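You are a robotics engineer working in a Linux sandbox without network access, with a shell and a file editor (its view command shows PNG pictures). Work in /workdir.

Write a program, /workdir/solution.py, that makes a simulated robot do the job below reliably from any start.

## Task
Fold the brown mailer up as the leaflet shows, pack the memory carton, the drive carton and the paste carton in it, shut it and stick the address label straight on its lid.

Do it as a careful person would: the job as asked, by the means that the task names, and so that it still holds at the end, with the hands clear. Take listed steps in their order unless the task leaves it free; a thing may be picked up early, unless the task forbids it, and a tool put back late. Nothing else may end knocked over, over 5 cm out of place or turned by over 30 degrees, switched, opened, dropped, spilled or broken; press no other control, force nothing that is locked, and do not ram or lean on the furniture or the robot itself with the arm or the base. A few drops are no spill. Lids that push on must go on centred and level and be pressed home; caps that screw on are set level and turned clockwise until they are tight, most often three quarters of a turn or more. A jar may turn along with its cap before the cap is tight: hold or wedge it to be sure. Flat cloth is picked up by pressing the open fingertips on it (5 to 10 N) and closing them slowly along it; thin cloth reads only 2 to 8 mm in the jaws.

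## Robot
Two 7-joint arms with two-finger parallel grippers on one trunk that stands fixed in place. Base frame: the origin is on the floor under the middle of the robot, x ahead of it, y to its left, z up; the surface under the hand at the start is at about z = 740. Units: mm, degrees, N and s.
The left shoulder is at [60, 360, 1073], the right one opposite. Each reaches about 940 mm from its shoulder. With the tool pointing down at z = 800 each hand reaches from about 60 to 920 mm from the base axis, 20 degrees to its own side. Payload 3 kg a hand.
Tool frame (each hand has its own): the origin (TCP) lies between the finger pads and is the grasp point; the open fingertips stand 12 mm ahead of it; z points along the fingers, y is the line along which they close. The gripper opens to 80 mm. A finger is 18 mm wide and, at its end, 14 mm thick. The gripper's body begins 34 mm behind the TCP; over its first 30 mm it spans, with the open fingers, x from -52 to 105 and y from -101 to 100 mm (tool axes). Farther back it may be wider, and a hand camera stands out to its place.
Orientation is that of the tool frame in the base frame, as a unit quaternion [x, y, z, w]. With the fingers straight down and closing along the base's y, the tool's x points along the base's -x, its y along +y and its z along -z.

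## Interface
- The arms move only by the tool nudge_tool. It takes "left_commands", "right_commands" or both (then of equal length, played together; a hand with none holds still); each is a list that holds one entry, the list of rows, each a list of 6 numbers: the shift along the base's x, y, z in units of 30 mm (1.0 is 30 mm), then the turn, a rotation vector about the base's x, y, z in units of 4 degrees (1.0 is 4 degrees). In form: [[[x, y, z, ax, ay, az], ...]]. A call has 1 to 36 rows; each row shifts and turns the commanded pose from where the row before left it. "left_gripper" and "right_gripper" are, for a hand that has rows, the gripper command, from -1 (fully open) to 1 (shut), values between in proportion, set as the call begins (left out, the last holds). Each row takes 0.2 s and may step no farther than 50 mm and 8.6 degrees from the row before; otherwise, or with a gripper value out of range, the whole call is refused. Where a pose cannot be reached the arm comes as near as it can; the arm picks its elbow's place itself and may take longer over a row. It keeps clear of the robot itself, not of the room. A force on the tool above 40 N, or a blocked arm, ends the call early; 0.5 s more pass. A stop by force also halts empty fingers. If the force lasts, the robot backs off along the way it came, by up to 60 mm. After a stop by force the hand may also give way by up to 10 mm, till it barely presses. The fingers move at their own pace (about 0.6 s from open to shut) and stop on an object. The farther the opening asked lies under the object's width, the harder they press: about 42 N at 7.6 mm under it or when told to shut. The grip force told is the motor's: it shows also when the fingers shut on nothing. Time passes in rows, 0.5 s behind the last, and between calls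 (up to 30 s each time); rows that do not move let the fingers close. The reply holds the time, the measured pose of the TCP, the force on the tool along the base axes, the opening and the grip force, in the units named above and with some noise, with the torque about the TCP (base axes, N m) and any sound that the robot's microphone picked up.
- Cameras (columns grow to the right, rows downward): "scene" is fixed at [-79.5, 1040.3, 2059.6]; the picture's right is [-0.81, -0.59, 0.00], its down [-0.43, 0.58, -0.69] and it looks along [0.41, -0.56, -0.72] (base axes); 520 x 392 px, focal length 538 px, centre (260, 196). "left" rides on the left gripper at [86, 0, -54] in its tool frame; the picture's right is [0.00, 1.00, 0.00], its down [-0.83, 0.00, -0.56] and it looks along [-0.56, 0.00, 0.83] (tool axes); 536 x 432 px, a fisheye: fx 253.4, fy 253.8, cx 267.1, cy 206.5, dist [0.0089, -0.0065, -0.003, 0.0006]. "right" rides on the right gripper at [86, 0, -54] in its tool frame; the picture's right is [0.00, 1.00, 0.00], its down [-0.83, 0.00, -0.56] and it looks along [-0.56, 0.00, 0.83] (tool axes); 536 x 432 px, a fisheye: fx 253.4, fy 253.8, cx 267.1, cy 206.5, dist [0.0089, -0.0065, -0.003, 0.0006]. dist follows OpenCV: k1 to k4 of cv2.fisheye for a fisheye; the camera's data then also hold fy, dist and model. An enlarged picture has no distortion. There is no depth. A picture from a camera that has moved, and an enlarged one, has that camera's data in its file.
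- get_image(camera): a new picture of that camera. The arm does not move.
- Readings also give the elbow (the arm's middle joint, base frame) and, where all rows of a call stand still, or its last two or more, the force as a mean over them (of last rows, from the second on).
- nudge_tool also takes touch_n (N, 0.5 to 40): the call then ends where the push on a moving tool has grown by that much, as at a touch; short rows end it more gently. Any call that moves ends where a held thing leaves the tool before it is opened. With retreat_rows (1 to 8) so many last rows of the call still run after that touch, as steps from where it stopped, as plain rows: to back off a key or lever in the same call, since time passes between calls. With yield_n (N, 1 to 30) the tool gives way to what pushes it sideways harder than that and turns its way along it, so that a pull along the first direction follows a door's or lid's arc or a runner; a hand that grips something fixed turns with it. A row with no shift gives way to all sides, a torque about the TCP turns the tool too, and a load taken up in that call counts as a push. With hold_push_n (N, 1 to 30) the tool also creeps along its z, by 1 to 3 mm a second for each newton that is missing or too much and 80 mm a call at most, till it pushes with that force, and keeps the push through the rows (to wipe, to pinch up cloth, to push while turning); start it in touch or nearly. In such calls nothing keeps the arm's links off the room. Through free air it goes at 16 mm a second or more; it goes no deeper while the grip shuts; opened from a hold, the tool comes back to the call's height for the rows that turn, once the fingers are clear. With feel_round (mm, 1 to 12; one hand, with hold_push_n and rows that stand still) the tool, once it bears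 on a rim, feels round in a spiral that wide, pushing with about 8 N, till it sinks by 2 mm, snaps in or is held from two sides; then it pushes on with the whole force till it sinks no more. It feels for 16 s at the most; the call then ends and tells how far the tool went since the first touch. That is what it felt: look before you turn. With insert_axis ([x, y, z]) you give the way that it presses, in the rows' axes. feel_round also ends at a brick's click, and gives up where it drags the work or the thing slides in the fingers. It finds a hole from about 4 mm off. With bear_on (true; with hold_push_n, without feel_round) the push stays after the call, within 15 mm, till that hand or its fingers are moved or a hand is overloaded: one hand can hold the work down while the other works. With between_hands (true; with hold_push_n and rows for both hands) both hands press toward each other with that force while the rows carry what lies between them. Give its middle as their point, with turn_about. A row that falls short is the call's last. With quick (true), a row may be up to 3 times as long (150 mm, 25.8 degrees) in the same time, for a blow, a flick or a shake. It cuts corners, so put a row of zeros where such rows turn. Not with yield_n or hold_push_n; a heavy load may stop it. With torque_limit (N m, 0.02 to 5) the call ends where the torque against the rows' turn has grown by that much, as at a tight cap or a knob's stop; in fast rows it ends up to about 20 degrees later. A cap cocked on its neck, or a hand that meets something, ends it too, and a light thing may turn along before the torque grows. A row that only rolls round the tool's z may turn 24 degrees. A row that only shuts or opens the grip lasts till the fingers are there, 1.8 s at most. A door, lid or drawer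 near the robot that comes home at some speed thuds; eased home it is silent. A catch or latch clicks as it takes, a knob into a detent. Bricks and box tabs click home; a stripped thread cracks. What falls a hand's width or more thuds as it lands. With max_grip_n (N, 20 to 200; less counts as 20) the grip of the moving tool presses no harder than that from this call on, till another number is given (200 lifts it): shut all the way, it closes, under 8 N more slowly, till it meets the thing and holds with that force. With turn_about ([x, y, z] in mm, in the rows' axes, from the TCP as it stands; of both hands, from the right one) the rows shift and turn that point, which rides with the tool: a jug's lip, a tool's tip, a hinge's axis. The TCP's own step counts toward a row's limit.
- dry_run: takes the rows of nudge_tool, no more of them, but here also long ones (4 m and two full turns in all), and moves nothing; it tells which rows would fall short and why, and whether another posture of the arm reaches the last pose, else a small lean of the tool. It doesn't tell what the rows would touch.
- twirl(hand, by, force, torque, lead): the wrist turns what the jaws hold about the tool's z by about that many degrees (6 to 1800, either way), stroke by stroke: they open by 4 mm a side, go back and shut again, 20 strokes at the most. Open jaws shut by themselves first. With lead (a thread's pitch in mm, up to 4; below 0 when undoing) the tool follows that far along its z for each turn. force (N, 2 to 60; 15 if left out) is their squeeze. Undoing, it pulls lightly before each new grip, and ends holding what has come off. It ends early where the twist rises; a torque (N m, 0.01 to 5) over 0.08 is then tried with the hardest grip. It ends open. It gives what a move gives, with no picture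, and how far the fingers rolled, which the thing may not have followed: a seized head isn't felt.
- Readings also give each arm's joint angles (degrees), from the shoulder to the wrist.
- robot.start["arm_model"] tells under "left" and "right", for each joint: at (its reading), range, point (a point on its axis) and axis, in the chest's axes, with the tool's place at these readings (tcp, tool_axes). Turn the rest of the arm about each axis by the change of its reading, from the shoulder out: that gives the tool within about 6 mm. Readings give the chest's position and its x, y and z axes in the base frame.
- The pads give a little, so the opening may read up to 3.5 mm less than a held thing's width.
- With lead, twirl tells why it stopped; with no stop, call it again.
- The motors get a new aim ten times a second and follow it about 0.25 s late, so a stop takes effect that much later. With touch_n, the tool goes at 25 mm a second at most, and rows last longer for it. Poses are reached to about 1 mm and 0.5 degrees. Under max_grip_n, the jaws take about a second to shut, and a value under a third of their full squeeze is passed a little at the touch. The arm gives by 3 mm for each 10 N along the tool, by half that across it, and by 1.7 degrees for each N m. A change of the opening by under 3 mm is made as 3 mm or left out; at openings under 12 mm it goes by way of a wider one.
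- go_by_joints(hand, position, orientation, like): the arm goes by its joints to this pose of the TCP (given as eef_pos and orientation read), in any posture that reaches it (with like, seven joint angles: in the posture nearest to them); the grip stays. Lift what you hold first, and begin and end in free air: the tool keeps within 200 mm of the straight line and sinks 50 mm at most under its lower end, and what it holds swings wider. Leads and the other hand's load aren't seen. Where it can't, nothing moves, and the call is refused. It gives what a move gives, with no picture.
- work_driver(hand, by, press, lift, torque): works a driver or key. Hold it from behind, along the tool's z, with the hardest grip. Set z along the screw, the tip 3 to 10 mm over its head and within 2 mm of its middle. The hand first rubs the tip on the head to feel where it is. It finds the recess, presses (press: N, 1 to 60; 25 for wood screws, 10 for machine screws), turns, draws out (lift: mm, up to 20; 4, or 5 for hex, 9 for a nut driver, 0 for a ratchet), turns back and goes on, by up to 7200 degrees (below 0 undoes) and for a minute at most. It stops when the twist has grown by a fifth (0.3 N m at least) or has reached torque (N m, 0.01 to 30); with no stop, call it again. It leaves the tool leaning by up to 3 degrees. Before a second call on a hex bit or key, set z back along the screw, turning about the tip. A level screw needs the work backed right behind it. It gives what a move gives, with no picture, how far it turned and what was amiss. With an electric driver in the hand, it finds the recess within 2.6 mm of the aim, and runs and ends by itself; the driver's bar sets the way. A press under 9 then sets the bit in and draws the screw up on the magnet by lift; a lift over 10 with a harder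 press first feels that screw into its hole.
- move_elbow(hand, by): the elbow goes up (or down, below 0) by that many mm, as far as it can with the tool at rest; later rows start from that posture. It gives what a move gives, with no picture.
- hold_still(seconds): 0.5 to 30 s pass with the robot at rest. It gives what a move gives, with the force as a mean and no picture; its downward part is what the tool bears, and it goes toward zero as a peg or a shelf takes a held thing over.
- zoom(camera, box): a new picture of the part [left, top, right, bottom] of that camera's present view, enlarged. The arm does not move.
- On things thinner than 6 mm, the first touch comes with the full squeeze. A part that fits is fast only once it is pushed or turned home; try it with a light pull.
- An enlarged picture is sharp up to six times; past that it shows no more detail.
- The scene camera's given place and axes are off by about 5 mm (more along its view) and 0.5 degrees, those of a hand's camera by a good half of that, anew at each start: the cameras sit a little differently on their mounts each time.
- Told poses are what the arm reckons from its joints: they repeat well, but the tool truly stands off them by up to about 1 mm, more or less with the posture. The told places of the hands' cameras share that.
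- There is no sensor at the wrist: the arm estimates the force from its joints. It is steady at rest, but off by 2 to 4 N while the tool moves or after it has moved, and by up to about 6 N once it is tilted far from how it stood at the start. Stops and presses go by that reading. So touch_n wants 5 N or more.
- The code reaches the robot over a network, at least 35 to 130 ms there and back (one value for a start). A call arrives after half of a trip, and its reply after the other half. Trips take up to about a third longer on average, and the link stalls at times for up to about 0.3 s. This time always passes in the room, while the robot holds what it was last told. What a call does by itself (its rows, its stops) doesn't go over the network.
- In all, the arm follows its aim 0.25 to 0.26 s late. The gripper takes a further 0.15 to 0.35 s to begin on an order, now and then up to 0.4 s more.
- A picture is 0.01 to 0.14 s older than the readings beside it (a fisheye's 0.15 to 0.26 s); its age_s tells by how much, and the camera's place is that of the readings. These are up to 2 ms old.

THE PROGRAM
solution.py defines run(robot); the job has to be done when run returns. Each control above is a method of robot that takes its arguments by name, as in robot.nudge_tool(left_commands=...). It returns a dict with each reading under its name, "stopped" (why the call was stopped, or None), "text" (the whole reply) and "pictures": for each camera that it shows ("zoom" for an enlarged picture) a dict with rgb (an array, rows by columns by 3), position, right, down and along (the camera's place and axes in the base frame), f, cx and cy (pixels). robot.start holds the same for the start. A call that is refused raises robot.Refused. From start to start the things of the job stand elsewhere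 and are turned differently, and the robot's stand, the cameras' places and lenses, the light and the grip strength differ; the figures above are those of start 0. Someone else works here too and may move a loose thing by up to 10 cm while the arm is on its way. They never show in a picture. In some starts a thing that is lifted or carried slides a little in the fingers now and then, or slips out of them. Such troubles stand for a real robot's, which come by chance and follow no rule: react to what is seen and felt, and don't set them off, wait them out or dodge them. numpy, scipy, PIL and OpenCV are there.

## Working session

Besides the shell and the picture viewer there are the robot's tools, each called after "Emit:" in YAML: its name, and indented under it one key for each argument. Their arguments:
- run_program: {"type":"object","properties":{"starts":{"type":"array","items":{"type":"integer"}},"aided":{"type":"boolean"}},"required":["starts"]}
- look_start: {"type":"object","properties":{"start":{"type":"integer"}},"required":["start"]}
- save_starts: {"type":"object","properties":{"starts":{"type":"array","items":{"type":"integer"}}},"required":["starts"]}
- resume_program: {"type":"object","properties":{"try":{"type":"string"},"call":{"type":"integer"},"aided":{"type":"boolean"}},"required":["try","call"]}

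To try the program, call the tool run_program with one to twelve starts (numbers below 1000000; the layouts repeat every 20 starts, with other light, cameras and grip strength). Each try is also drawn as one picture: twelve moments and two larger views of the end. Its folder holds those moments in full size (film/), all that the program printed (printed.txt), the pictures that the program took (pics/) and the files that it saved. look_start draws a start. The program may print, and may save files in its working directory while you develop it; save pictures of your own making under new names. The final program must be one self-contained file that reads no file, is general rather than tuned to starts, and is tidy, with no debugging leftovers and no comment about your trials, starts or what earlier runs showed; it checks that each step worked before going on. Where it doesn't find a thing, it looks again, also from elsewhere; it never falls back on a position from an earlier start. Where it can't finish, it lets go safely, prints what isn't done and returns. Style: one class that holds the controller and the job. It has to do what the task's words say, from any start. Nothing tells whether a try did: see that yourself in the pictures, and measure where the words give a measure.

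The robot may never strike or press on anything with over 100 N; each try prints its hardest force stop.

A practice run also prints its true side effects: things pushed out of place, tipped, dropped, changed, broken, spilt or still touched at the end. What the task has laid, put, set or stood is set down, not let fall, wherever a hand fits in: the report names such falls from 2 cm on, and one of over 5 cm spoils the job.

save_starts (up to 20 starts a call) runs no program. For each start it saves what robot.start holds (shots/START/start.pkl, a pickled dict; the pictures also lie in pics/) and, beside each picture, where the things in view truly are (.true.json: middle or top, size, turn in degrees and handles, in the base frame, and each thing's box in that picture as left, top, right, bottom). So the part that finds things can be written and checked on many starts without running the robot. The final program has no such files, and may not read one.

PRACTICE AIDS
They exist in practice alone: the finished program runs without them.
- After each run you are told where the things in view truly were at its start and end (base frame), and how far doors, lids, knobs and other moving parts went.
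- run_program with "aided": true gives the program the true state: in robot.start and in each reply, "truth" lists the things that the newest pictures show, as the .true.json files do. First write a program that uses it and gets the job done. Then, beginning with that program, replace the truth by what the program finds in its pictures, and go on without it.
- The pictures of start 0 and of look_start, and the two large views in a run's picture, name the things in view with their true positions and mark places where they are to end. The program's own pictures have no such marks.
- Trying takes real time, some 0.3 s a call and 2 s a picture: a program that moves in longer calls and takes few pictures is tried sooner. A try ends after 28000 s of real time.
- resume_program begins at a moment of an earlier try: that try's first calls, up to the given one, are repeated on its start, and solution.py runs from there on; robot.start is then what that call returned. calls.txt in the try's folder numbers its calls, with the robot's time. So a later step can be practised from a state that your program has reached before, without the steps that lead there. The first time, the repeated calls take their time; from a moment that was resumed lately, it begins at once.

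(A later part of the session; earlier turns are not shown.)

```bash
cd /workdir; cat src/build.sh src/res.sh src/notes.sh src/lg.sh; cat src/overlay.py
```

```text
#!/bin/bash
# build.sh            -> final program in /workdir/final.py
# build.sh dev 'code' -> solution.py with the logging overlay
cd /workdir/src; cat a_head.py b_see.py c_plan.py d_job.py > ../final.py
if [ "$1" = dev ]; then (cat ../final.py overlay.py; echo "$2") > ../solution.py; fi
python -m pyflakes ../final.py 2>/dev/null; wc -l ../final.py
#!/bin/bash
# res.sh run n 'first step' ['extra code']
cd /workdir; code=$(python3 - "$@" <<'P'
import sys,glob,base64
d=glob.glob('/workdir/runs/'+sys.argv[1]+'*')[0]
b=base64.b64encode(open(f'{d}/state{int(sys.argv[2]):03d}.pkl','rb').read()).decode()
print(f"import base64\nDev.state=pickle.loads(base64.b64decode('{b}'))\nDev.first={sys.argv[3]!r}\nDev.override=True")
print(sys.argv[4] if len(sys.argv)>4 else '')
P
); src/build.sh dev "$code"
#!/bin/bash
for d in /workdir/runs/$1*; do echo "== $(basename $d) $(grep -o 'PLAN.*' $d/log.txt | head -1 | cut -c6-50)"; grep -E '\*\*|Gave up|is folded' $d/log.txt | sed 's/\] t[0-9]* \*\*/]/' | cut -c1-${2:-80} | head -${3:-7}; done
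#!/bin/bash
# lg.sh run from to keys-regex [joints]
python3 - "$@" <<'P'
import sys,re,glob
run,a,b,keys=sys.argv[1],int(sys.argv[2]),int(sys.argv[3]),sys.argv[4].split(',') if len(sys.argv)>4 else []
J=len(sys.argv)>5
for l in open(glob.glob('/workdir/runs/'+run+'*')[0]+'/log.txt'):
    m=re.match(r'\[(\d+)\] t\d+ (.*)',l)
    if not m or not a<=int(m[1])<=b: continue
    t=m[2]
    if t.startswith(('**','LOOK','=====','CARTON','LABEL','SLIP')): print(m[1],t[:90]); continue
    fn=t.split()[0].split('/')[-1][:9]; hs=re.findall(r'([lr]\(\S+\)) F(\(\S+\)) (w\d+) (j\S+)',t); A=dict(re.findall(r'(\w+)=(-?\d+)',t))
    e=re.search(r'\|err \[(.*?)\] t(\d+)',t)
    print(m[1],fn,*[' '.join((re.sub(r'\.\d','',h[0]) if J else h[0],h[1],h[2])+((h[3],) if J else ())) for h in hs],' '.join(f'{k}{A[k]}' for k in keys if k in A),('e'+','.join(f'{float(x):.0f}' for x in e[1].split())+(' t'+e[2] if e[2]!='0' else '')) if e and 'e' in keys else '','CLICK'*t.count('click'))
P


import pickle, sys, time, traceback
from PIL import Image
np.set_printoptions(precision=1, suppress=True, linewidth=200)
TRUE = {'front': 'front wall', 'back': 'back wall', 'lid': 'lid', 'tuck': 'tuck flap'}
for _n in HAND.values():
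    TRUE.update({f'{_n} front ear': f'{_n} front ear', f'{_n} back ear': f'{_n} back ear', f'{_n} wing': f'{_n} lid wing',
                 f'{_n} outer': f'{_n} outer wall', f'{_n} top': f'{_n} wall top', f'{_n} inner': f'{_n} inner wall'})
KEEP = ('mounts', 'place', 'folds', 'holder', 'held_by', 'anchor', 'cartons', 'carried', 'label', 'near_edge', 'right_edge', 'back', 'work_place', 'aim', 'postures', 'packing')


class Done(BaseException):
    pass


class Dev(MailerJob):
    override, first, last, state, keep_pictures = False, None, None, None, True

    def __init__(s, robot):
        robot.start.setdefault('arm_model', ARM)
        s.T, s.now, s.n, s.out, s.meta, s.notes = {}, [], 0, open('log.txt', 'w'), [], []
        super().__init__(robot)
        s.truth(robot.start)
        if s.state:
            s.n, state = s.state
            for k, v in state.items(): setattr(s, k, v)

    def log(s, *a):
        print(f"[{s.n}] t{s.reading['time']:.0f}", *a, file=s.out, flush=True)

    def note(s, *a):
        s.log('**', *a); s.notes.append(f'[{s.n}]' + ' '.join(map(str, a))[:90])

    def truth(s, r):
        t = r.get('truth')
        if t:
            t = t['things'] if isinstance(t, dict) else t
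            s.now = [x['name'].replace('brown mailer ', '') for x in t]
            for n, x in zip(s.now, t):
                if n in s.T and (n == 'brown mailer' or 'carton' in n or 'label' in n) and hasattr(s, 'carried'):
                    d = vec(*x['centre']) - s.T[n]['centre']
                    if np.linalg.norm(d) > 15 and not (s.carried and s.carried in n) and not (s.held_by in ('front', 'wall')) and not ('carton' in n and (s.folds['left wing'] > 60 or s.packing and s.packing in n)):
                        s.note('JUMP', n, d)
            s.T.update(zip(s.now, t))

    def true_place(s):
        m = s.T.get('brown mailer')
        return vec(*m['centre'][:2], wrap(m['yaw'] + 90)) if m and 'brown mailer' in s.now else None

    def angles(s):
        ab = lambda n: ''.join(w[0] for w in n.split()).upper()
        p = s.true_place()
        return ' '.join(f"{ab(n)}={s.T[n]['now']:.0f}" for n in sorted(s.now) if 'now' in s.T[n] and abs(s.T[n]['now']) > 1.6) + \
            ('' if p is None or s.place is None else f" |err {s.place - p} t{s.T['brown mailer']['tilt']}")

    def call(s, control, **a):
        s.n += 1
        where = '/'.join(f.name for f in traceback.extract_stack()[:-1] if f.name not in ('play', 'move', 'call', 'run', 'work', 'attempt', 'shift', '<module>', '<lambda>', '<listcomp>'))
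        before = [(s.pose(h)[0], s.force(h)) for h in SIDE]
        r = super().call(control, **a); s.truth(r)
        hands = [h for h in SIDE if h + '_commands' in a or a.get('hand') == h]
        if hands:
            f = lambda v, n=0: ','.join(f'{x:.{n}f}' for x in v)
            loc = (lambda p: p) if s.place is None else s.local
            extra = ' / '.join(l for l in r['text'].split('\n') if 'heard' in l or 'short by' in l or 'leant' in l)[:200]
            s.log('/'.join(where.split('/')[-3:]), *[f"{h[0]}({f(loc(s.pose(h)[0]), 1)}) F({f(s.force(h) @ turn(Z, 0 if s.place is None else s.place[2]))}) w{s.opening(h):.0f} j{f(s.reading[h + '_joint angles'])} e{f(s.reading[h + '_elbow'])}" for h in hands], s.angles(), extra)
            if 'seat_wall' in where:
                for h in hands:
                    if h + ' inner wall' in s.now and h + ' wall top' in s.now:
                        a, b, c = (s.T[f'{h} {k}']['now'] for k in ('outer wall', 'wall top', 'inner wall'))
                        tip = vec(98, HALF) + polar(a, 68.3) + polar(a + b, 6.8) + polar(a + b + c, 67.4)
                        s.log(f"SEAT {h[0]} w{s.opening(h):.1f} z{s.local(s.pose(h)[0])[2]:.1f} F{s.force(h)[2]:.0f} {a:.1f}/{b:.1f}/{c:.1f} tip {tip[0]:.1f},{tip[1]:.1f} BW{s.T['back wall']['now']:.0f}", '!' * r['text'].count('click'))
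            if r['stopped'] and 'held thing' in r['stopped']: s.log('HELD', r['stopped'][8:40], before, [(s.pose(h)[0], s.force(h)) for h in SIDE])
            if r['stopped'] and 'as was asked' not in r['stopped'] and not ('held thing' in r['stopped'] and not s.carried): s.note('STOP', where.split('/')[-1], r['stopped'][11:75])
            elif 'short by' in extra: s.note('SHORT', '/'.join(where.split('/')[-2:]), extra[:60])
        return r

    def develop(s, hand, picture):
        if s.keep_pictures:
            Image.fromarray(np.asarray(picture['rgb']).astype(np.uint8)).save(f'v{s.n:03d}.png')
            s.meta.append(dict(n=s.n, hand=hand, picture={k: v for k, v in picture.items() if k != 'rgb'}, by=[f.name for f in traceback.extract_stack()[-7:-2]],
                               reading={k: v for k, v in s.reading.items() if k.startswith(('left', 'right'))}, place=s.place, folds=dict(s.folds),
                               mounts=dict(s.mounts), truth=dict(s.T), now=list(s.now)))
        return super().develop(hand, picture)

    def overlap(s, views, place):
        s.iou = super().overlap(views, place); s.ious.append(round(float(s.iou), 2))
        return s.iou

    def look(s, *hands, folds=()):
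        s.ious, before, nominal = [], s.place, dict(s.folds)
        try: moved = super().look(*hands, folds=folds)
        except RuntimeError:
            s.note('UNSEEN', s.ious)
            if not s.override: raise
            moved = 0
        p = s.true_place()
        s.log('LOOK', hands, s.ious, f'moved {moved:.1f}', '' if p is None else f'err {s.place - p}', *[f"{n} {s.folds[n]:.0f}/{s.T.get(TRUE[n], {}).get('now', -99):.0f}" for n in folds])
        if p is not None and s.distance(s.place, p) > 6.5:
            s.note('PLACE', s.place - p)
            if s.override:
                s.place = p; moved = s.distance(before, p)
                if s.holder: s.hold(s.holder, s.held_by)
        for n in folds:
            if TRUE[n] in s.now and abs(s.T[TRUE[n]]['now'] - s.folds[n]) > 12:
                s.note('FOLD', n, f"{s.folds[n]:.0f}/{s.T[TRUE[n]]['now']:.0f}")
                if s.override: s.folds[n] = s.T[TRUE[n]]['now']
            elif TRUE[n] not in s.now and s.override and 'outer' not in n: s.folds[n] = nominal[n]
        return moved

    def find_carton(s, views, name, guess, span):
        p, score = super().find_carton(views, name, guess, span); t = s.T.get(name + ' carton')
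        s.log('CARTON', name, p, f'{score:.2f}', t and (p - vec(*t['centre'][:2], t['yaw']), t['tilt']))
        return p, score

    def find_label(s, views, guess, span):
        p, score = super().find_label(views, guess, span); t = s.T.get('address label')
        s.log('LABEL', p, f'{score:.2f}', t and p - vec(*t['centre'][:2], t['yaw'] + 90))
        return p, score

    def plan(s):
        r = super().plan(); s.log('PLAN', s.place, '->', r[0][-1], r[1], s.near_edge, s.right_edge)
        return r

    def label_slip(s):
        try: slip = super().label_slip()
        except RuntimeError:
            s.note('NOLABEL')
            if not s.override: raise
            slip = np.zeros(3); s.carried = 'label'
        s.log('SLIP', slip, s.T.get('address label'))
        return slip

    def attempt(s, what, step, *a, **k):
        if s.first:
            if not what.startswith(s.first): return
            s.first = None
        pickle.dump((s.n, {k: getattr(s, k) for k in KEEP if hasattr(s, k)}), open(f'state{s.n:03d}.pkl', 'wb'))
        s.log('=====', what)
        if s.last and what.startswith(s.last): raise Done
        def logged(*a):
            try: return step(*a)
            except RuntimeError as e: s.note('FAIL', what, e); raise
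        return super().attempt(what, logged, *a, **k)


def run(robot):
    job = Dev(robot)
    out, sys.stdout = sys.stdout, job.out
    try: job.work()
    except Done: pass
    except Exception: job.note('CRASH'); traceback.print_exc(file=job.out)
    finally:
        sys.stdout = out; job.log('END', job.angles()); pickle.dump(job.meta, open('meta.pkl', 'wb'))
        print(job.n, 'calls,', len(job.notes), 'notes')

ARM = {'left': {'at': [12.95, 3.97, 7.38, 114.14, -0.55, 61.99, 20.58], 'range': [[-164.0, 164.0], [-99.0, 99.0], [-164.0, 164.0], [6.0, 174.0], [-164.0, 164.0], [-33.0, 179.0], [-209.0, 119.0]], 'point': [[60.0, 360.0, 0.0], [60.0, 360.0, 0.0], [81.3, 355.1, 315.2], [158.5, 326.5, 309.6], [512.3, 194.5, 201.7], [512.3, 194.5, 201.7], [594.6, 163.6, 94.6]], 'axis': [[0.0, 0.0, -1.0], [0.2241, 0.9746, 0.0], [-0.0674, 0.0155, -0.9976], [0.3471, 0.9378, -0.0089], [-0.8261, 0.3102, 0.4705], [0.3513, 0.9363, -0.0004], [0.0011, 0.0, 1.0]], 'slides': [False, False, False, False, False, False, False], 'tcp': [594.5, 163.6, -5.4], 'tool_axes': [[-1.0, -0.0003, 0.0011], [-0.0003, 1.0, 0.0], [-0.0011, 0.0, -1.0]]}, 'right': {'at': [2.83, -3.36, 1.77, 132.37, 0.13, 50.99, 4.47], 'range': [[-164.0, 164.0], [-99.0, 99.0], [-164.0, 164.0], [6.0, 174.0], [-164.0, 164.0], [-33.0, 179.0], [-209.0, 119.0]], 'point': [[60.0, -360.0, 0.0], [60.0, -360.0, 0.0], [41.5, -360.9, 315.5], [123.6, -354.3, 320.3], [472.8, -326.6, 142.7], [472.8, -326.6, 142.7], [560.5, -319.7, 35.7]], 'axis': [[0.0, 0.0, 1.0], [-0.0494, 0.9988, 0.0], [-0.0585, -0.0029, 0.9983], [-0.0801, 0.9968, -0.0018], [0.7746, 0.0611, -0.6294], [-0.0787, 0.9969, -0.0001], [0.0001, -0.0001, -1.0]], 'slides': [False, False, False, False, False, False, False], 'tcp': [560.6, -319.7, -64.3], 'tool_axes': [[-1.0, -0.0008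, -0.0001], [-0.0008, 1.0, -0.0001], [0.0001, -0.0001, -1.0]]}}


def peek(s):
    keep = s.place, dict(s.folds)
    s.folds.update(lid=36, tuck=120); s.look(RIGHT, folds=['lid', 'tuck'])
    s.place, s.folds = keep
Dev.peek = peek
```

```bash
cd /workdir/runs; grep -H "held thing left" 0[5-9]*/log.txt | grep -v HELD | cut -c1-200 | grep -v FAIL | tail -30; echo; grep -H "JUMP" 0[7-9]*/log.txt | cut -c1-140 | tail -40; echo; grep -H "FAIL" 08[2-9]*/log.txt 09*/log.txt | cut -c1-170
```

```text
075_start120/log.txt:[262] t432 ** STOP fold_wall row 2 (left hand): the held thing left the tool; the commanded p
075_start120/log.txt:[338] t576 ** STOP seat_wall row 3 (right hand): the held thing left the tool; the commanded 
075_start120/log.txt:[350] t599 ** STOP fold_wall row 4 (right hand): the held thing left the tool; the commanded 
075_start121/log.txt:[278] t437 ** STOP fold_wall row 4 (left hand): the held thing left the tool; the commanded p
075_start128/log.txt:[268] t448 ** STOP fold_wall row 3 (left hand): the held thing left the tool; the commanded p
075_start131/log.txt:[307] t544 ** STOP seat_wall row 3 (right hand): the held thing left the tool; the commanded 
075_start133/log.txt:[245] t408 ** STOP fold_wall row 2 (left hand): the held thing left the tool; the commanded p
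075_start133/log.txt:[249] t416 ** STOP seat_wall row 3 (left hand): the held thing left the tool; the commanded p
075_start133/log.txt:[253] t424 ** STOP fold_wall row 4 (left hand): the held thing left the tool; the commanded p
075_start133/log.txt:[317] t544 ** STOP fold_wall row 2 (right hand): the held thing left the tool; the commanded 
075_start133/log.txt:[325] t560 ** STOP fold_wall row 4 (right hand): the held thing left the tool; the commanded 
075_start134/log.txt:[245] t384 ** STOP fold_wall row 2 (left hand): the held thing left the tool; the commanded p
075_start134/log.txt:[321] t520 ** STOP seat_wall row 3 (right hand): the held thing left the tool; the commanded 
075_start134/log.txt:[333] t545 ** STOP fold_wall row 4 (right hand): the held thing left the tool; the commanded 
075_start137/log.txt:[320] t523 ** STOP fold_wall row 4 (right hand): the held thing left the tool; the commanded 
076_start152/log.txt:[393] t615 ** STOP pack row 3 (right hand): the held thing left the tool; the commanded 
076_start152/log.txt:Trying again to pack the drive carton: stopped in row 3 (right hand): the held thing left the tool; the commanded pose is now the measured one
078_start141/log.txt:[487] t768 ** STOP grip row 3 (left hand): the held thing left the tool; the commanded p
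078_start141/log.txt:Gave up: shut the lid: stopped in row 3 (left hand): the held thing left the tool; the commanded pose is now the measured one. Not done: shut the lid; stick the label on; check th

095_start203/log.txt:[564] t902 ** JUMP address label [ 5. -3. 35.]
095_start203/log.txt:[565] t903 ** JUMP address label [-12.   8.  70.]
095_start205/log.txt:[53] t95 ** JUMP paste carton [ -6. -76.   0.]
095_start205/log.txt:[554] t879 ** JUMP address label [21.  5.  0.]
095_start205/log.txt:[618] t996 ** JUMP address label [ 8.  3. 13.]
095_start205/log.txt:[619] t999 ** JUMP address label [11.  2. 28.]
095_start205/log.txt:[620] t1000 ** JUMP address label [-13.  -3.  70.]
095_start206/log.txt:[511] t811 ** JUMP address label [ 8. -5. 37.]
095_start206/log.txt:[512] t812 ** JUMP address label [-13.   7.  70.]
095_start208/log.txt:[23] t50 ** JUMP memory carton [24. 18.  0.]
095_start208/log.txt:[583] t925 ** JUMP address label [12.  1.  9.]
095_start208/log.txt:[584] t928 ** JUMP address label [ 6.  0. 35.]
095_start208/log.txt:[585] t929 ** JUMP address label [-15.   0.  70.]
095_start209/log.txt:[573] t917 ** JUMP address label [ 7.  5. 40.]
095_start209/log.txt:[574] t918 ** JUMP address label [-12.  -8.  70.]
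095_start213/log.txt:[521] t829 ** JUMP address label [ 7. -2. 35.]
095_start213/log.txt:[522] t830 ** JUMP address label [-13.   7.  69.]
095_start214/log.txt:[354] t583 ** JUMP memory carton [25. 45.  0.]
095_start214/log.txt:[599] t980 ** JUMP address label [ 7.  2. 39.]
095_start214/log.txt:[600] t982 ** JUMP address label [-13.  -4.  69.]
095_start216/log.txt:[514] t831 ** JUMP address label [ 5.  4. 34.]
095_start216/log.txt:[515] t833 ** JUMP address label [-11.  -8.  70.]
095_start217/log.txt:[529] t856 ** JUMP address label [ 5. -4. 18.]
095_start217/log.txt:[530] t859 ** JUMP address label [11. -5. 24.]
095_start217/log.txt:[531] t860 ** JUMP address label [-12.   9.  69.]
096_start200/log.txt:[28] t59 ** JUMP address label [10. -3. 38.]
096_start200/log.txt:[29] t60 ** JUMP address label [-14.   3.  69.]
096_start200/log.txt:[88] t149 ** JUMP address label [30. -1. 80.]
096_start200/log.txt:[91] t155 ** JUMP address label [ -7. 234. -71.]
096_start200/log.txt:[92] t159 ** JUMP address label [-39. 154. -35.]
096_start205/log.txt:[28] t60 ** JUMP address label [ 9.  2. 38.]
096_start205/log.txt:[29] t62 ** JUMP address label [-14.  -4.  71.]
096_start217/log.txt:[28] t60 ** JUMP address label [ 7. -6. 39.]
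096_start217/log.txt:[29] t61 ** JUMP address label [-11.   9.  69.]
096_start218/log.txt:[28] t59 ** JUMP address label [11. -3. 37.]
096_start218/log.txt:[29] t60 ** JUMP address label [-14.   5.  70.]
096_start218/log.txt:[45] t85 ** JUMP address label [-30. -12. -17.]
096_start218/log.txt:[46] t86 ** JUMP address label [-53.  17.  58.]
096_start218/log.txt:[49] t90 ** JUMP address label [ 52. 142.  13.]
096_start218/log.txt:[50] t92 ** JUMP address label [-6. 33.  4.]

082_start160/log.txt:[344] t548 ** FAIL pack the memory carton the memory carton is not in the jaws
082_start160/log.txt:[533] t821 ** FAIL shut the lid the lid is not shut
082_start160/log.txt:[572] t884 ** FAIL shut the lid the lid is not shut
082_start160/log.txt:[611] t944 ** FAIL shut the lid the lid is not shut
082_start162/log.txt:[353] t572 ** FAIL pack the drive carton the drive carton is not in the jaws
082_start162/log.txt:[521] t823 ** FAIL shut the lid the lid is not shut
082_start165/log.txt:[526] t852 ** FAIL shut the lid the tuck flap is not in the box
082_start165/log.txt:[556] t904 ** FAIL shut the lid the tuck flap is not in the box
082_start165/log.txt:[586] t952 ** FAIL shut the lid the tuck flap is not in the box
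082_start166/log.txt:[333] t573 ** FAIL pack the memory carton the memory carton is not in the jaws
082_start168/log.txt:[373] t602 ** FAIL pack the memory carton the right arm falls short
082_start168/log.txt:[402] t651 ** FAIL pack the memory carton the right arm falls short
082_start168/log.txt:[424] t691 ** FAIL pack the memory carton the right arm falls short
082_start174/log.txt:[517] t791 ** FAIL shut the lid the tuck flap is not in the box
082_start174/log.txt:[547] t843 ** FAIL shut the lid the tuck flap is not in the box
082_start174/log.txt:[577] t894 ** FAIL shut the lid the tuck flap is not in the box
082_start177/log.txt:[367] t606 ** FAIL pack the drive carton the right arm falls short
083_start174/log.txt:[585] t896 ** FAIL check the label the label is not seen straight on the lid
085_start174/log.txt:[525] t798 ** FAIL shut the lid the tuck flap is not in the box
085_start174/log.txt:[566] t864 ** FAIL shut the lid the tuck flap is not in the box
085_start174/log.txt:[607] t929 ** FAIL shut the lid the tuck flap is not in the box
089_start174/log.txt:[511] t781 ** FAIL shut the lid the tuck flap is not bent far enough
090_start180/log.txt:[518] t802 ** FAIL shut the lid the left arm falls short
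090_start180/log.txt:[570] t889 ** FAIL stick the label on stopped in row 1 (left hand): the force on the tool passed its limit at 40 N (the readings are from after the s
090_start180/log.txt:[603] t950 ** FAIL stick the label on the right arm falls short
090_start180/log.txt:[618] t975 ** FAIL stick the label on the right arm falls short
090_start181/log.txt:[562] t852 ** FAIL shut the lid the left arm falls short
090_start181/log.txt:[586] t893 ** FAIL shut the lid the tuck flap is not bent far enough
090_start181/log.txt:[655] t1010 ** FAIL stick the label on the right arm falls short
090_start181/log.txt:[670] t1037 ** FAIL stick the label on the right arm falls short
090_start181/log.txt:[685] t1061 ** FAIL stick the label on the right arm falls short
090_start184/log.txt:[491] t770 ** FAIL shut the lid the tuck flap is not bent far enough
090_start184/log.txt:[515] t813 ** FAIL shut the lid the tuck flap is not bent far enough
090_start184/log.txt:[539] t856 ** FAIL shut the lid the tuck flap is not bent far enough
090_start185/log.txt:[539] t869 ** FAIL shut the lid the tuck flap is not bent far enough
090_start185/log.txt:[630] t1024 ** FAIL check the label the mailer is not seen
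090_start185/log.txt:[654] t1057 ** FAIL check the label the label is not seen straight on the lid
090_start185/log.txt:[678] t1083 ** FAIL check the label the label is not seen straight on the lid
090_start188/log.txt:[515] t798 ** FAIL shut the lid the left arm falls short
090_start188/log.txt:[575] t887 ** FAIL stick the label on go_by_joints was refused: it found no way there; nothing moved
090_start188/log.txt:[597] t930 ** FAIL stick the label on go_by_joints was refused: it found no way there; nothing moved
090_start188/log.txt:[619] t966 ** FAIL stick the label on go_by_joints was refused: it found no way there; nothing moved
090_start190/log.txt:[399] t628 ** FAIL pack the paste carton the paste carton is not in the jaws
090_start190/log.txt:[527] t826 ** FAIL shut the lid the tuck flap is not bent far enough
090_start190/log.txt:[551] t871 ** FAIL shut the lid the tuck flap is not bent far enough
090_start190/log.txt:[575] t913 ** FAIL shut the lid the tuck flap is not bent far enough
090_start191/log.txt:[548] t889 ** FAIL check the label the label is not seen straight on the lid
090_start192/log.txt:[506] t811 ** FAIL shut the lid the tuck flap is not bent far enough
090_start192/log.txt:[530] t857 ** FAIL shut the lid the tuck flap is not bent far enough
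090_start192/log.txt:[554] t900 ** FAIL shut the lid the tuck flap is not bent far enough
090_start195/log.txt:[25] t50 ** FAIL move the memory carton aside the memory carton is not in the jaws
090_start195/log.txt:[360] t569 ** FAIL fold the right wall the inner does not come up
090_start195/log.txt:[572] t895 ** FAIL shut the lid stopped in row 3 (right hand): the force on the tool passed its limit at 40 N (the readings are from after the stop);
090_start195/log.txt:[596] t938 ** FAIL shut the lid the tuck flap is not bent far enough
090_start195/log.txt:[620] t980 ** FAIL shut the lid the tuck flap is not bent far enough
090_start196/log.txt:[466] t747 ** FAIL shut the lid the left arm falls short
090_start196/log.txt:[490] t790 ** FAIL shut the lid the tuck flap is not bent far enough
090_start196/log.txt:[514] t833 ** FAIL shut the lid the tuck flap is not bent far enough
090_start197/log.txt:[317] t511 ** FAIL pack the memory carton the memory carton is not in the jaws
090_start197/log.txt:[501] t785 ** FAIL shut the lid the left arm falls short
090_start197/log.txt:[525] t826 ** FAIL shut the lid the tuck flap is not bent far enough
090_start197/log.txt:[549] t869 ** FAIL shut the lid the tuck flap is not bent far enough
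090_start199/log.txt:[536] t841 ** FAIL check the label the label is not seen straight on the lid
093_start174/log.txt:[520] t801 ** FAIL shut the lid stopped in row 22 (right hand): the force on the tool passed its limit at 48 N (the readings are from after the stop)
093_start174/log.txt:[548] t853 ** FAIL shut the lid the tuck flap is not in the jaws
093_start174/log.txt:[579] t915 ** FAIL shut the lid the tuck flap is not in the jaws
094_start174/log.txt:[520] t808 ** FAIL shut the lid test
095_start200/log.txt:[553] t898 ** FAIL stick the label on the label is not in the jaws
095_start205/log.txt:[568] t899 ** FAIL stick the label on the label is not in the jaws
095_start205/log.txt:[595] t950 ** FAIL stick the label on stopped in row 4 (left hand): the force on the tool passed its limit at 40 N (the readings are from after the s
095_start208/log.txt:[33] t62 ** FAIL move the memory carton aside the memory carton is not where it was put
095_start214/log.txt:[356] t588 ** FAIL pack the memory carton the memory carton is not in the jaws
095_start214/log.txt:[383] t632 ** FAIL pack the memory carton stopped in row 2 (right hand): the force on the tool passed its limit at 40 N (the readings are from after 
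095_start217/log.txt:[65] t108 ** FAIL fold the left front ear stopped in row 3 (left hand): the force on the tool passed its limit at 40 N (the readings are from after t
096_start200/log.txt:[30] t63 ** FAIL label the left arm falls short
096_start200/log.txt:[58] t108 ** FAIL label a thing is not found
096_start200/log.txt:[86] t145 ** FAIL label a thing is not found
096_start218/log.txt:[30] t63 ** FAIL label the left arm falls short
```

```bash
cd /workdir; src/lg.sh 095_start217 55 80 LFE,FW,RFE,e J; src/lg.sh 095_start214 345 400 e J | head -70
```

```text
55 hop l(60,254,180) (1,-1,-2) w80 j-72,62,92,138,-68,70,-14 LFE-17 RFE-17 e1,-1,0 
56 hop r(-64,-65,127) (-1,-1,0) w44 j-63,72,82,143,-81,56,-28 LFE-17 FW88 RFE-17 e1,-1,0 
58 LOOK ('right',) [0.97, 0.97] moved 1.0 err [ 1.5 -0.5  0.2]
59 take_fron r(-60,-64,58) (-1,1,0) w44 j-58,74,72,139,-90,52,-26 LFE-17 FW88 RFE-17 e2,-0,0 
60 grip r(-60,-65,58) (-1,1,0) w3 j-58,74,72,139,-90,52,-26 LFE-17 FW86 RFE-17 e2,-0,0 
61 slide r(-124,-34,58) (1,-0,0) w3 j-58,72,71,149,-99,50,-5 LFE-17 FW86 RFE-17 e60,-8,8 
61 ===== fold the left front ear
62 hop l(-117,135,111) (-0,1,-1) w50 j-47,59,85,148,-64,71,6 LFE-17 FW86 RFE-17 e1,-1,-0 
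64 LOOK ('left',) [0.98, 0.98] moved 0.8 err [ 1.6 -0.7  0.1]
65 fold_fron l(-116,135,56) (-1,2,0) w50 j-40,60,75,146,-72,66,8 LFE-10 FW86 RFE-17 e1,-1,0 
65 ** STOP fold_front_ear row 3 (left hand): the force on the tool passed its limit at 40 
65 ** FAIL fold the left front ear stopped in row 3 (left hand): the force on the tool passed
66 let_go l(-117,134,58) (-1,4,6) w76 j-40,60,75,146,-72,66,9 LFE13 FW86 RFE-17 e1,-1,1 
67 let_go l(-106,120,135) (-1,1,-2) w76 j-45,58,88,144,-61,73,5 LFE2 FW86 RFE-17 e2,-1,0 
68 let_go r(-60,-64,58) (0,1,0) w29 j-58,72,71,149,-99,50,-5 LFE2 FW86 RFE-17 e2,-1,0 
69 let_go r(-66,-84,136) (-1,2,0) w29 j-70,69,86,155,-85,54,-12 LFE2 FW86 RFE-17 e2,-1,0 
70 rest l(52,294,299) (-1,0,-2) w76 j-75,66,111,131,-56,101,-25 LFE2 FW86 RFE-17 e2,-1,0 
71 swing l(133,380,309) (-1,-1,-2) w76 j-85,74,110,127,-65,96,-44 LFE2 FW86 RFE-17 e2,-1,0 
72 rest r(24,-252,300) (-0,1,-1) w29 j-90,78,110,140,-60,80,-42 RFE-17 e2,-1,0 
73 swing r(69,-335,310) (1,0,0) w29 j-86,72,109,127,-63,93,-44  e2,-1,0 
74 hop l(59,254,230) (1,2,-1) w76 j-76,72,103,140,-69,84,-19 LFE2 FW86 e2,-1,0 
75 hop r(58,-254,229) (1,1,1) w29 j-78,72,100,134,-70,85,-38 LFE2 RFE-17 e2,-1,0 
79 LOOK ('left', 'right') [0.98, 0.98] moved 1.4 err [ 0.4 -0.4 -0. ] left front ear -0/2
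80 hop l(60,253,180) (1,-0,-1) w76 j-75,73,96,142,-75,80,-18 LFE2 e0,-0,-0 
345 rest r(34,-302,299) (1,3,0) w40 j-92,58,109,133,-54,81,42  e-0,2,0 
346 swing r(58,-330,310) (0,2,-0) w40 j-86,72,109,127,-64,94,-44  e-0,2,0 
347 hop r(299,-264,90) (1,1,-1) w68 j-42,84,78,79,-78,76,-50  e-0,2,0 
348 hop r(299,-223,90) (-0,-0,0) w68 j-38,83,77,78,-77,75,-47  e-0,2,0 
350 CARTON memory [ 798.2 -246.4   85.3] 0.72 (array([ 0.2, -0.4,  0.3]), 0)
351 hop r(319,-224,90) (0,2,0) w68 j-34,85,78,71,-77,77,-51  e-0,2,0 
353 CARTON memory [ 798.6 -246.7   85.1] 0.70 (array([ 0.6, -0.7,  0.1]), 0)
354 ** JUMP memory carton [25. 45.  0.]
354 pick r(318,-224,42) (0,1,-0) w68 j-32,85,71,69,-74,71,-52  e-0,2,0 
355 pick r(319,-224,26) (-2,-1,11) w67 j-31,84,67,69,-72,67,-52  e-0,2,0 
356 grip r(320,-224,27) (-3,0,14) w0 j-30,84,67,68,-71,68,-53  e-0,2,0 
356 ** FAIL pack the memory carton the memory carton is not in the jaws
357 let_go l(39,258,229) (-1,1,-0) w70 j8,-3,-5,143,60,54,-128  e-0,2,0 
358 let_go l(39,315,285) (-0,1,0) w70 j4,-9,-9,141,50,64,-123  e-0,2,0 
359 let_go r(320,-223,27) (2,1,4) w26 j-30,84,67,68,-71,68,-53  e-0,2,0 
360 let_go r(318,-231,100) (1,2,0) w26 j-34,78,70,72,-68,72,-52  e-0,2,0 
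361 rest l(63,365,301) (-0,-0,0) w70 j1,-6,-13,134,47,70,-124  e-0,2,0 
362 swing l(74,389,310) (-0,0,0) w70 j-85,74,110,127,-65,95,-43  e-0,2,0 
363 rest r(144,-296,300) (2,2,0) w26 j-74,60,97,114,-57,80,-46  e-0,2,0 
364 swing r(58,-330,310) (0,1,0) w26 j-86,72,109,128,-64,93,-44  e-0,2,0 
365 hop l(-25,254,229) (-0,-0,0) w70 j-78,74,105,146,-69,85,-20  e-0,2,0 
366 hop r(-24,-254,229) (1,1,1) w26 j-88,74,105,146,-68,85,-32  e-0,2,0 
370 LOOK ('left', 'right') [0.96, 0.96] moved 2.8 err [ 0.5 -0.9  0.3]
371 rest l(40,347,300) (-1,1,1) w70 j-84,75,111,133,-64,94,-35  e0,-1,0 
372 swing l(73,392,309) (-2,1,0) w70 j2,-2,-18,129,48,77,-128  e0,-1,0 
373 pack l(39,259,229) (-0,1,-0) w70 j11,-3,-7,142,60,54,-127  e0,-1,0 
374 rest r(29,-301,300) (0,1,1) w26 j-87,72,110,133,-63,92,-41  e0,-1,0 
375 swing r(56,-326,309) (0,2,-0) w26 j-85,72,110,127,-64,94,-44  e0,-1,0 
376 hop r(319,-265,90) (1,1,0) w68 j-38,84,76,72,-76,76,-53  e0,-1,0 
377 hop r(319,-222,89) (0,0,-0) w68 j-34,83,75,71,-75,75,-51  e0,-1,0 
379 CARTON memory [ 813.7 -198.2   86.5] 0.71 (array([0.7, 0.8, 0.5]), 0)
380 hop r(335,-173,89) (1,0,-1) w68 j-24,85,76,61,-75,77,-52  e0,-1,0 
382 CARTON memory [ 813.8 -199.2   86.3] 0.71 (array([ 0.8, -0.2,  0.3]), 0)
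383 pick r(335,-174,49) (-1,1,1) w68 j-23,86,71,59,-73,73,-53  e0,-1,0 
383 ** STOP pick row 2 (right hand): the force on the tool passed its limit at 40
383 ** FAIL pack the memory carton stopped in row 2 (right hand): the force on the tool passed
384 let_go l(39,259,230) (-0,1,0) w80 j11,-3,-7,142,60,54,-127  e0,-1,0 
385 let_go l(39,316,286) (0,0,-0) w80 j7,-10,-12,141,50,63,-123  e0,-1,0 
386 let_go r(335,-174,50) (0,1,0) w80 j-23,86,71,59,-73,73,-53  e0,-1,0 
387 let_go r(333,-181,129) (-0,3,0) w80 j-26,79,73,63,-68,77,-53  e0,-1,0 
388 rest l(62,367,302) (0,2,-0) w80 j4,-6,-15,134,46,70,-124  e0,-1,0 
389 swing l(73,391,309) (-1,1,1) w80 j-85,74,110,127,-65,95,-44  e0,-1,0 
390 rest r(149,-278,299) (1,1,-0) w80 j-70,65,98,112,-60,84,-43  e0,-1,0 
391 swing r(57,-327,309) (1,2,-1) w80 j-85,73,110,127,-64,94,-44  e0,-1,0 
392 hop l(-25,254,230) (-1,1,1) w80 j-78,74,105,145,-69,84,-20  e0,-1,0 
393 hop r(-24,-255,230) (0,0,-0) w80 j-88,76,105,146,-69,86,-32  e0,-1,0 
397 LOOK ('left', 'right') [0.97, 0.97] moved 0.4 err [ 0.4 -0.8  0.1]
398 rest l(39,347,300) (0,2,1) w80 j-84,75,111,133,-64,94,-35  e0,-1,0 
399 swing l(72,392,310) (-0,1,-0) w80 j-0,-2,-16,129,48,78,-128  e0,-1,0 
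400 pack l(39,259,229) (-1,1,-1) w80 j10,-3,-6,142,60,54,-128  e0,-1,0 
```

```bash
cd /workdir; grep -h -o "PLAN.*" runs/09[05]*/log.txt runs/082*/log.txt | cut -c1-200 | sed 's/array//g' | head -40; src/lg.sh 095_start214 400 420 e J; grep -n "^\[38[23]\]" runs/095_start214/log.txt | cut -c1-330
```

```text
PLAN [460.1 101.7   3.8] -> [470.  20.  -0.] {'memory': ([ 360., -200.,  120.]), 'paste': ([ 740., -130.,  150.])} 3.2645944476819446 309.6735269189412 -259.38526581226205
PLAN [388.3 140.4  -3.1] -> [440.  40.  -5.] {'memory': ([ 330., -200.,  120.]), 'drive': ([ 650., -190.,    0.]), 'paste': ([ 540., -240.,    0.])} 5.876736111111111 262.2866739159085 
PLAN [517.4 129.   -4.3] -> [480.  40.  -0.] {'memory': ([ 430., -260.,  150.])} 1.515625 357.2239087525654 -309.43072646770133
PLAN [457.7   2.   23.2] -> [410. -10.  -0.] {'memory': ([ 550., -280.,    0.]), 'drive': ([ 660., -280.,    0.]), 'paste': ([ 330., -270.,  150.])} 15.470630178359215 260.5658509608381
PLAN [ 344.  -108.9   -0.8] -> [420. -90.   5.] {'memory': ([ 680., -250.,   90.]), 'drive': ([ 550., -350.,  120.])} 12.819035133513086 261.0750296612458 -409.3883885379927
PLAN [411.1  52.1  18.1] -> [440.  40.  -0.] {'memory': ([ 360., -230.,  150.])} 2.805625 259.7170191647679 -310.38350264581015
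PLAN [428.2  92.8  10.5] -> [490.  40.   0.] {} 0.015625 311.14168851284484 -308.37211524640026
PLAN [427.4 104.3   1.5] -> [480.  70.  -0.] {'drive': ([ 590., -200.,    0.])} 1.8965786204012 311.76903402929435 -261.0254749429586
PLAN [480.1  70.8  -1.5] -> [450.  30.   0.] {'memory': ([ 380., -250.,  120.]), 'paste': ([ 700., -130.,   60.])} 3.773889462809917 309.9157420781123 -307.6266794629621
PLAN [463.5  51.7  11.1] -> [490.  50.   5.] {} 0.13500057392102846 359.7046983137838 -260.2428839081922
PLAN [495.7 -38.8  11.8] -> [440. -30.   5.] {} 1.814964002282572 310.96136164956886 -410.88575655433107
PLAN [566.1  58.2 -13.6] -> [490.  70.   5.] {} 0.20111627640036728 359.2875047776789 -359.0574508537596
PLAN [459.5 103.4   3.9] -> [470.  20.   0.] {'memory': ([ 360., -200.,  120.]), 'paste': ([ 760., -150.,  150.])} 3.1736828512396693 309.0849741914403 -257.6488212717481
PLAN [386.6 141.1  -3.1] -> [420.  60.   0.] {'memory': ([ 330., -210.,  150.]), 'paste': ([ 540., -210.,   30.])} 7.6474050582491335 260.3614146325387 -258.8308832154051
PLAN [509.   29.5 -11.6] -> [470.  10.  -5.] {} 0.3593854898858776 310.25923831846075 -359.50837893201566
PLAN [383.1  79.1 -29.8] -> [420. -10.   5.] {'memory': ([ 540., -280.,    0.]), 'drive': ([ 330., -260.,  150.]), 'paste': ([ 590., -200.,  150.])} 22.021006579679007 260.4329436159364
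PLAN [457.    0.2  23.1] -> [410. -10.   0.] {'memory': ([ 550., -280.,    0.]), 'drive': ([ 660., -280.,    0.]), 'paste': ([ 330., -270.,  150.])} 16.378817945650177 261.2558825017324
PLAN [476.7 -10.1  21.7] -> [480.  30.   5.] {} 0.13500057392102846 360.3976574781342 -357.6499871383452
PLAN [ 342.7 -109.3   -0.9] -> [410. -90.   5.] {'memory': ([ 670., -250.,   90.]), 'drive': ([ 540., -350.,  150.])} 15.99839018260032 259.7153155420444 -409.43499951872354
PLAN [430.4 128.   28.3] -> [440.  40.  -0.] {'memory': ([ 340., -190.,  120.]), 'drive': ([ 550., -230.,    0.]), 'paste': ([ 650., -170.,   30.])} 5.805625 261.074002301342 -259.18695
PLAN [568.4 -69.2 129.9] -> [480. -30.  -5.] {'memory': ([ 380., -290.,  150.])} 3.7816947887970613 311.9398349731595 -358.95200669057374
PLAN [451.7  35.1   8.2] -> [480. -30.  -0.] {'drive': ([ 390., -250.,   90.])} 1.9205836776859504 359.26582843208786 -309.91950992854134
PLAN [464.1  50.6  10.9] -> [490.  50.   5.] {} 0.13500057392102846 359.7283111221517 -261.576079566036
PLAN [495.1 -38.9  11.9] -> [440. -30.   5.] {} 2.0882682439090057 309.70109086312715 -407.41754859352324
PLAN [459.9 101.6   3.8] -> [490.  10.   0.] {'memory': ([ 370., -210.,  150.]), 'paste': ([ 760., -150.,  150.])} 3.090005165289256 309.4112609622404 -258.7116408460987
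PLAN [509.6  29.  -11.4] -> [470.  10.  -5.] {} 0.3593854898858776 311.6977085616946 -360.5527634831326
PLAN [383.3  79.6 -29.6] -> [420. -20.   5.] {'memory': ([ 550., -280.,    0.]), 'drive': ([ 320., -260.,  150.]), 'paste': ([ 650., -240.,  120.])} 17.543657875778024 260.7182965449133
PLAN [457.    1.8  23.1] -> [410. -20.  -0.] {'memory': ([ 560., -260.,   30.]), 'drive': ([ 680., -280.,    0.]), 'paste': ([ 320., -250.,  120.])} 15.96618792601772 259.13401336818976
PLAN [476.8 -11.1  21.7] -> [480.  30.   5.] {} 0.13500057392102846 360.4638013742268 -360.0724222942942
PLAN [534.6 127.8   2.9] -> [500. 150.   0.] {'drive': ([770., -80., 120.])} 2.640625 409.94415673293963 -259.47173153154677
PLAN [ 343.3 -110.    -0.8] -> [ 410. -100.    5.] {'memory': ([ 680., -250.,   90.]), 'drive': ([ 540., -360.,  150.])} 17.251198577821203 260.5216164952838 -410.3868878917482
PLAN [430.2 126.2  28.4] -> [430.  40.   0.] {'memory': ([ 330., -190.,  120.]), 'drive': ([ 540., -230.,    0.]), 'paste': ([ 650., -160.,   30.])} 6.390625 260.03632198324317 -260.218
PLAN [567.4 -67.7 129.9] -> [480. -30.   0.] {'memory': ([ 390., -300.,  120.])} 3.6705836776859506 310.4636709105992 -357.51262498212014
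PLAN [451.   35.6   8.2] -> [480. -30.  -0.] {'drive': ([ 390., -250.,   90.])} 1.9205836776859504 358.6971742798339 -307.5444283637411
PLAN [494.  -37.4  11.8] -> [450. -40.  -5.] {'memory': ([ 590., -360.,   90.])} 2.905661730945822 308.29186087658616 -408.63563061459996
PLAN [387.4 242.2   2. ] -> [410. 100.  -5.] {'memory': ([ 460., -180.,    0.]), 'drive': ([ 570., -130.,    0.]), 'paste': ([ 310., -150.,  120.])} 21.416955676980542 261.1697451581569
400 pack l(39,259,229) (-1,1,-1) w80 j10,-3,-6,142,60,54,-128  e0,-1,0 
401 rest r(30,-303,300) (1,2,0) w80 j-87,74,111,133,-64,93,-41  e0,-1,0 
402 swing r(58,-328,309) (-0,1,0) w80 j-86,73,110,128,-64,94,-44  e0,-1,0 
403 hop r(335,-266,89) (-0,1,1) w68 j-34,84,76,65,-74,78,-58  e0,-1,0 
404 hop r(335,-173,90) (1,1,-0) w68 j-24,84,74,61,-72,76,-52  e0,-1,0 
406 CARTON memory [ 813.8 -199.4   86.3] 0.72 (array([ 0.8, -0.4,  0.3]), 0)
407 pick r(334,-172,42) (-2,0,1) w68 j-22,86,70,59,-72,72,-53  e0,-1,0 
408 pick r(335,-172,20) (-2,1,4) w68 j-21,86,66,59,-70,68,-54  e0,-1,0 
409 grip r(334,-171,20) (-1,2,2) w45 j-21,86,66,58,-69,69,-54  e0,-1,0 
410 hop r(334,-172,48) (0,0,-1) w45 j-22,84,66,59,-67,71,-54  e0,-1,0 
411 hop r(334,-264,48) (1,-0,1) w45 j-31,83,67,64,-68,70,-59  e0,-1,0 
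412 hop r(-25,-263,48) (0,-0,-2) w45 j-78,52,67,149,-88,39,62  e0,-1,0 
413 hop r(-24,-260,50) (2,0,-1) w45 j-78,52,67,149,-87,39,62  e0,-1,0 
414 pack r(-25,-260,112) (1,-1,0) w45 j-88,49,82,152,-75,43,55  e0,-1,0 
418 LOOK ('left', 'right') [0.96, 0.96] moved 3.7 err [ 0.1  1.9 -0.5]
419 pack r(-24,44,112) (-0,1,-0) w45 j-30,54,72,128,-74,49,89  e0,2,-0 
370:[382] t630 CARTON memory [ 813.8 -199.2   86.3] 0.71 (array([ 0.8, -0.2,  0.3]), 0)
371:[383] t632 logged/pack/pick r(335.3,-174.3,49.8) F(-1,1,1) w68 j-23,86,71,59,-73,73,-53 e382,-412,1067 LBE=90 LFE=90 LIW=91 LOW=90 LWT=88 |err [ 0.5 -0.9  0.3] t0 
372:[383] t632 ** STOP pick row 2 (right hand): the force on the tool passed its limit at 40
373:[383] t632 ** FAIL pack the memory carton stopped in row 2 (right hand): the force on the tool passed its limit at 40 N (the readings are from after the stop); the commanded pose is now the measured one
```

```bash
cd /workdir; for d in runs/095_*; do echo -n "$(basename $d): "; python3 - $d <<'P'
import sys,re
L=open(sys.argv[1]+'/log.txt').read().split('\n')
i=[k for k,l in enumerate(L) if '===== pack the memory' in l][0]; j=[k for k,l in enumerate(L) if '===== slide the box' in l][0]
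out={}
for l in L[i:j]:
    for k,v in re.findall(r'\b(RLW|LLW|BW|L|TF)=(-?\d+)',l): out.setdefault(k,set()).add(int(v))
print({k:(min(v),max(v)) for k,v in out.items()})
P
done; src/lg.sh 095_start206 318 350 RLW,L,BW,e
```

```text
095_start200: {'BW': (89, 89), 'RLW': (-6, -6)}
095_start201: {'BW': (90, 90), 'RLW': (-6, -6)}
095_start202: {'BW': (90, 90), 'RLW': (-6, -6)}
095_start203: {'BW': (90, 90), 'RLW': (-6, -6)}
095_start205: {'BW': (89, 89), 'RLW': (-6, -6)}
095_start206: {'BW': (90, 90), 'RLW': (-6, -6)}
095_start208: {'BW': (89, 89), 'RLW': (-6, -6)}
095_start209: {'BW': (90, 90), 'RLW': (-6, -6)}
095_start213: {'BW': (90, 90), 'RLW': (-6, -6)}
095_start214: {'BW': (90, 90), 'RLW': (-6, -6)}
095_start216: {'BW': (90, 90), 'RLW': (-6, -6)}
095_start217: {'BW': (90, 90), 'RLW': (-6, -6)}
318 hop r(252.5,-358.0,90.2) (-2,-0,-1) w68 RLW-6 e-0,2,1 
320 CARTON memory [ 768.  -292.6   94.9] 0.79 (array([-0. ,  0.4, -0.1]), 0)
321 pick r(253.1,-358.0,42.6) (-2,1,0) w68 RLW-6 e-0,2,1 
322 pick r(253.8,-358.8,20.5) (-1,0,-1) w68  e-0,2,1 
323 grip r(253.9,-358.9,20.4) (-0,1,-1) w45  e-0,2,1 
324 hop r(253.4,-358.6,48.2) (-1,1,-3) w45 RLW-6 e-0,2,1 
325 hop r(-26.1,-264.8,48.5) (-0,0,-1) w45 RLW-6 e-0,2,1 
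326 hop r(-25.8,-261.7,50.3) (-0,1,-2) w45 RLW-6 e-0,2,1 
327 pack r(-26.1,-261.6,111.8) (-1,0,-1) w45 RLW-6 e-0,2,1 
331 LOOK ('left', 'right') [0.96, 0.96] moved 2.2 err [ 0.6  1.5 -0.3]
332 pack r(-25.7,43.3,112.0) (-1,1,-1) w45 BW90 e1,2,-0 
334 LOOK ('right',) [0.91, 0.91] moved 1.3 err [0.2 1.3 0.3]
335 pack r(-3.3,42.6,67.6) (-1,2,-2) w45 BW90 e0,1,0 
336 set_down r(1.4,42.1,51.1) (-1,2,-1) w45 BW90 e0,1,0 
337 set_down r(2.2,42.0,39.6) (-1,1,-2) w45 BW90 e0,1,0 
338 grip r(2.1,42.1,39.7) (-1,1,-2) w51 BW90 e0,-2,0 
339 set_down r(1.8,42.7,110.4) (-0,2,-2) w51 BW90 e0,-2,0 
340 in_box r(-26.0,43.7,125.1) (-0,0,-1) w51 BW90 e0,-2,0 
343 in_box r(-25.8,-261.5,125.9) (-2,-0,-0) w51 RLW-6 e0,-2,0 
343 ===== pack the drive carton
344 pack l(40.9,261.2,229.7) (-1,-0,-2) w44 RLW-6 e0,-2,0 
345 rest r(5.8,-352.0,300.3) (-1,0,0) w51 RLW-6 BW90 e0,-2,0 
346 swing r(22.1,-398.0,309.9) (-2,1,-2) w51 BW90 e0,-2,0 
347 hop r(-68.1,-315.1,89.9) (-2,1,-1) w62 RLW-6 e0,-2,0 
349 CARTON drive [ 444.4 -286.2   15.2] 0.67 (array([-0.6,  0.8,  0.2]), 0)
350 pick r(-67.3,-314.7,41.9) (-2,1,-1) w62 RLW-6 e0,-2,0 
```

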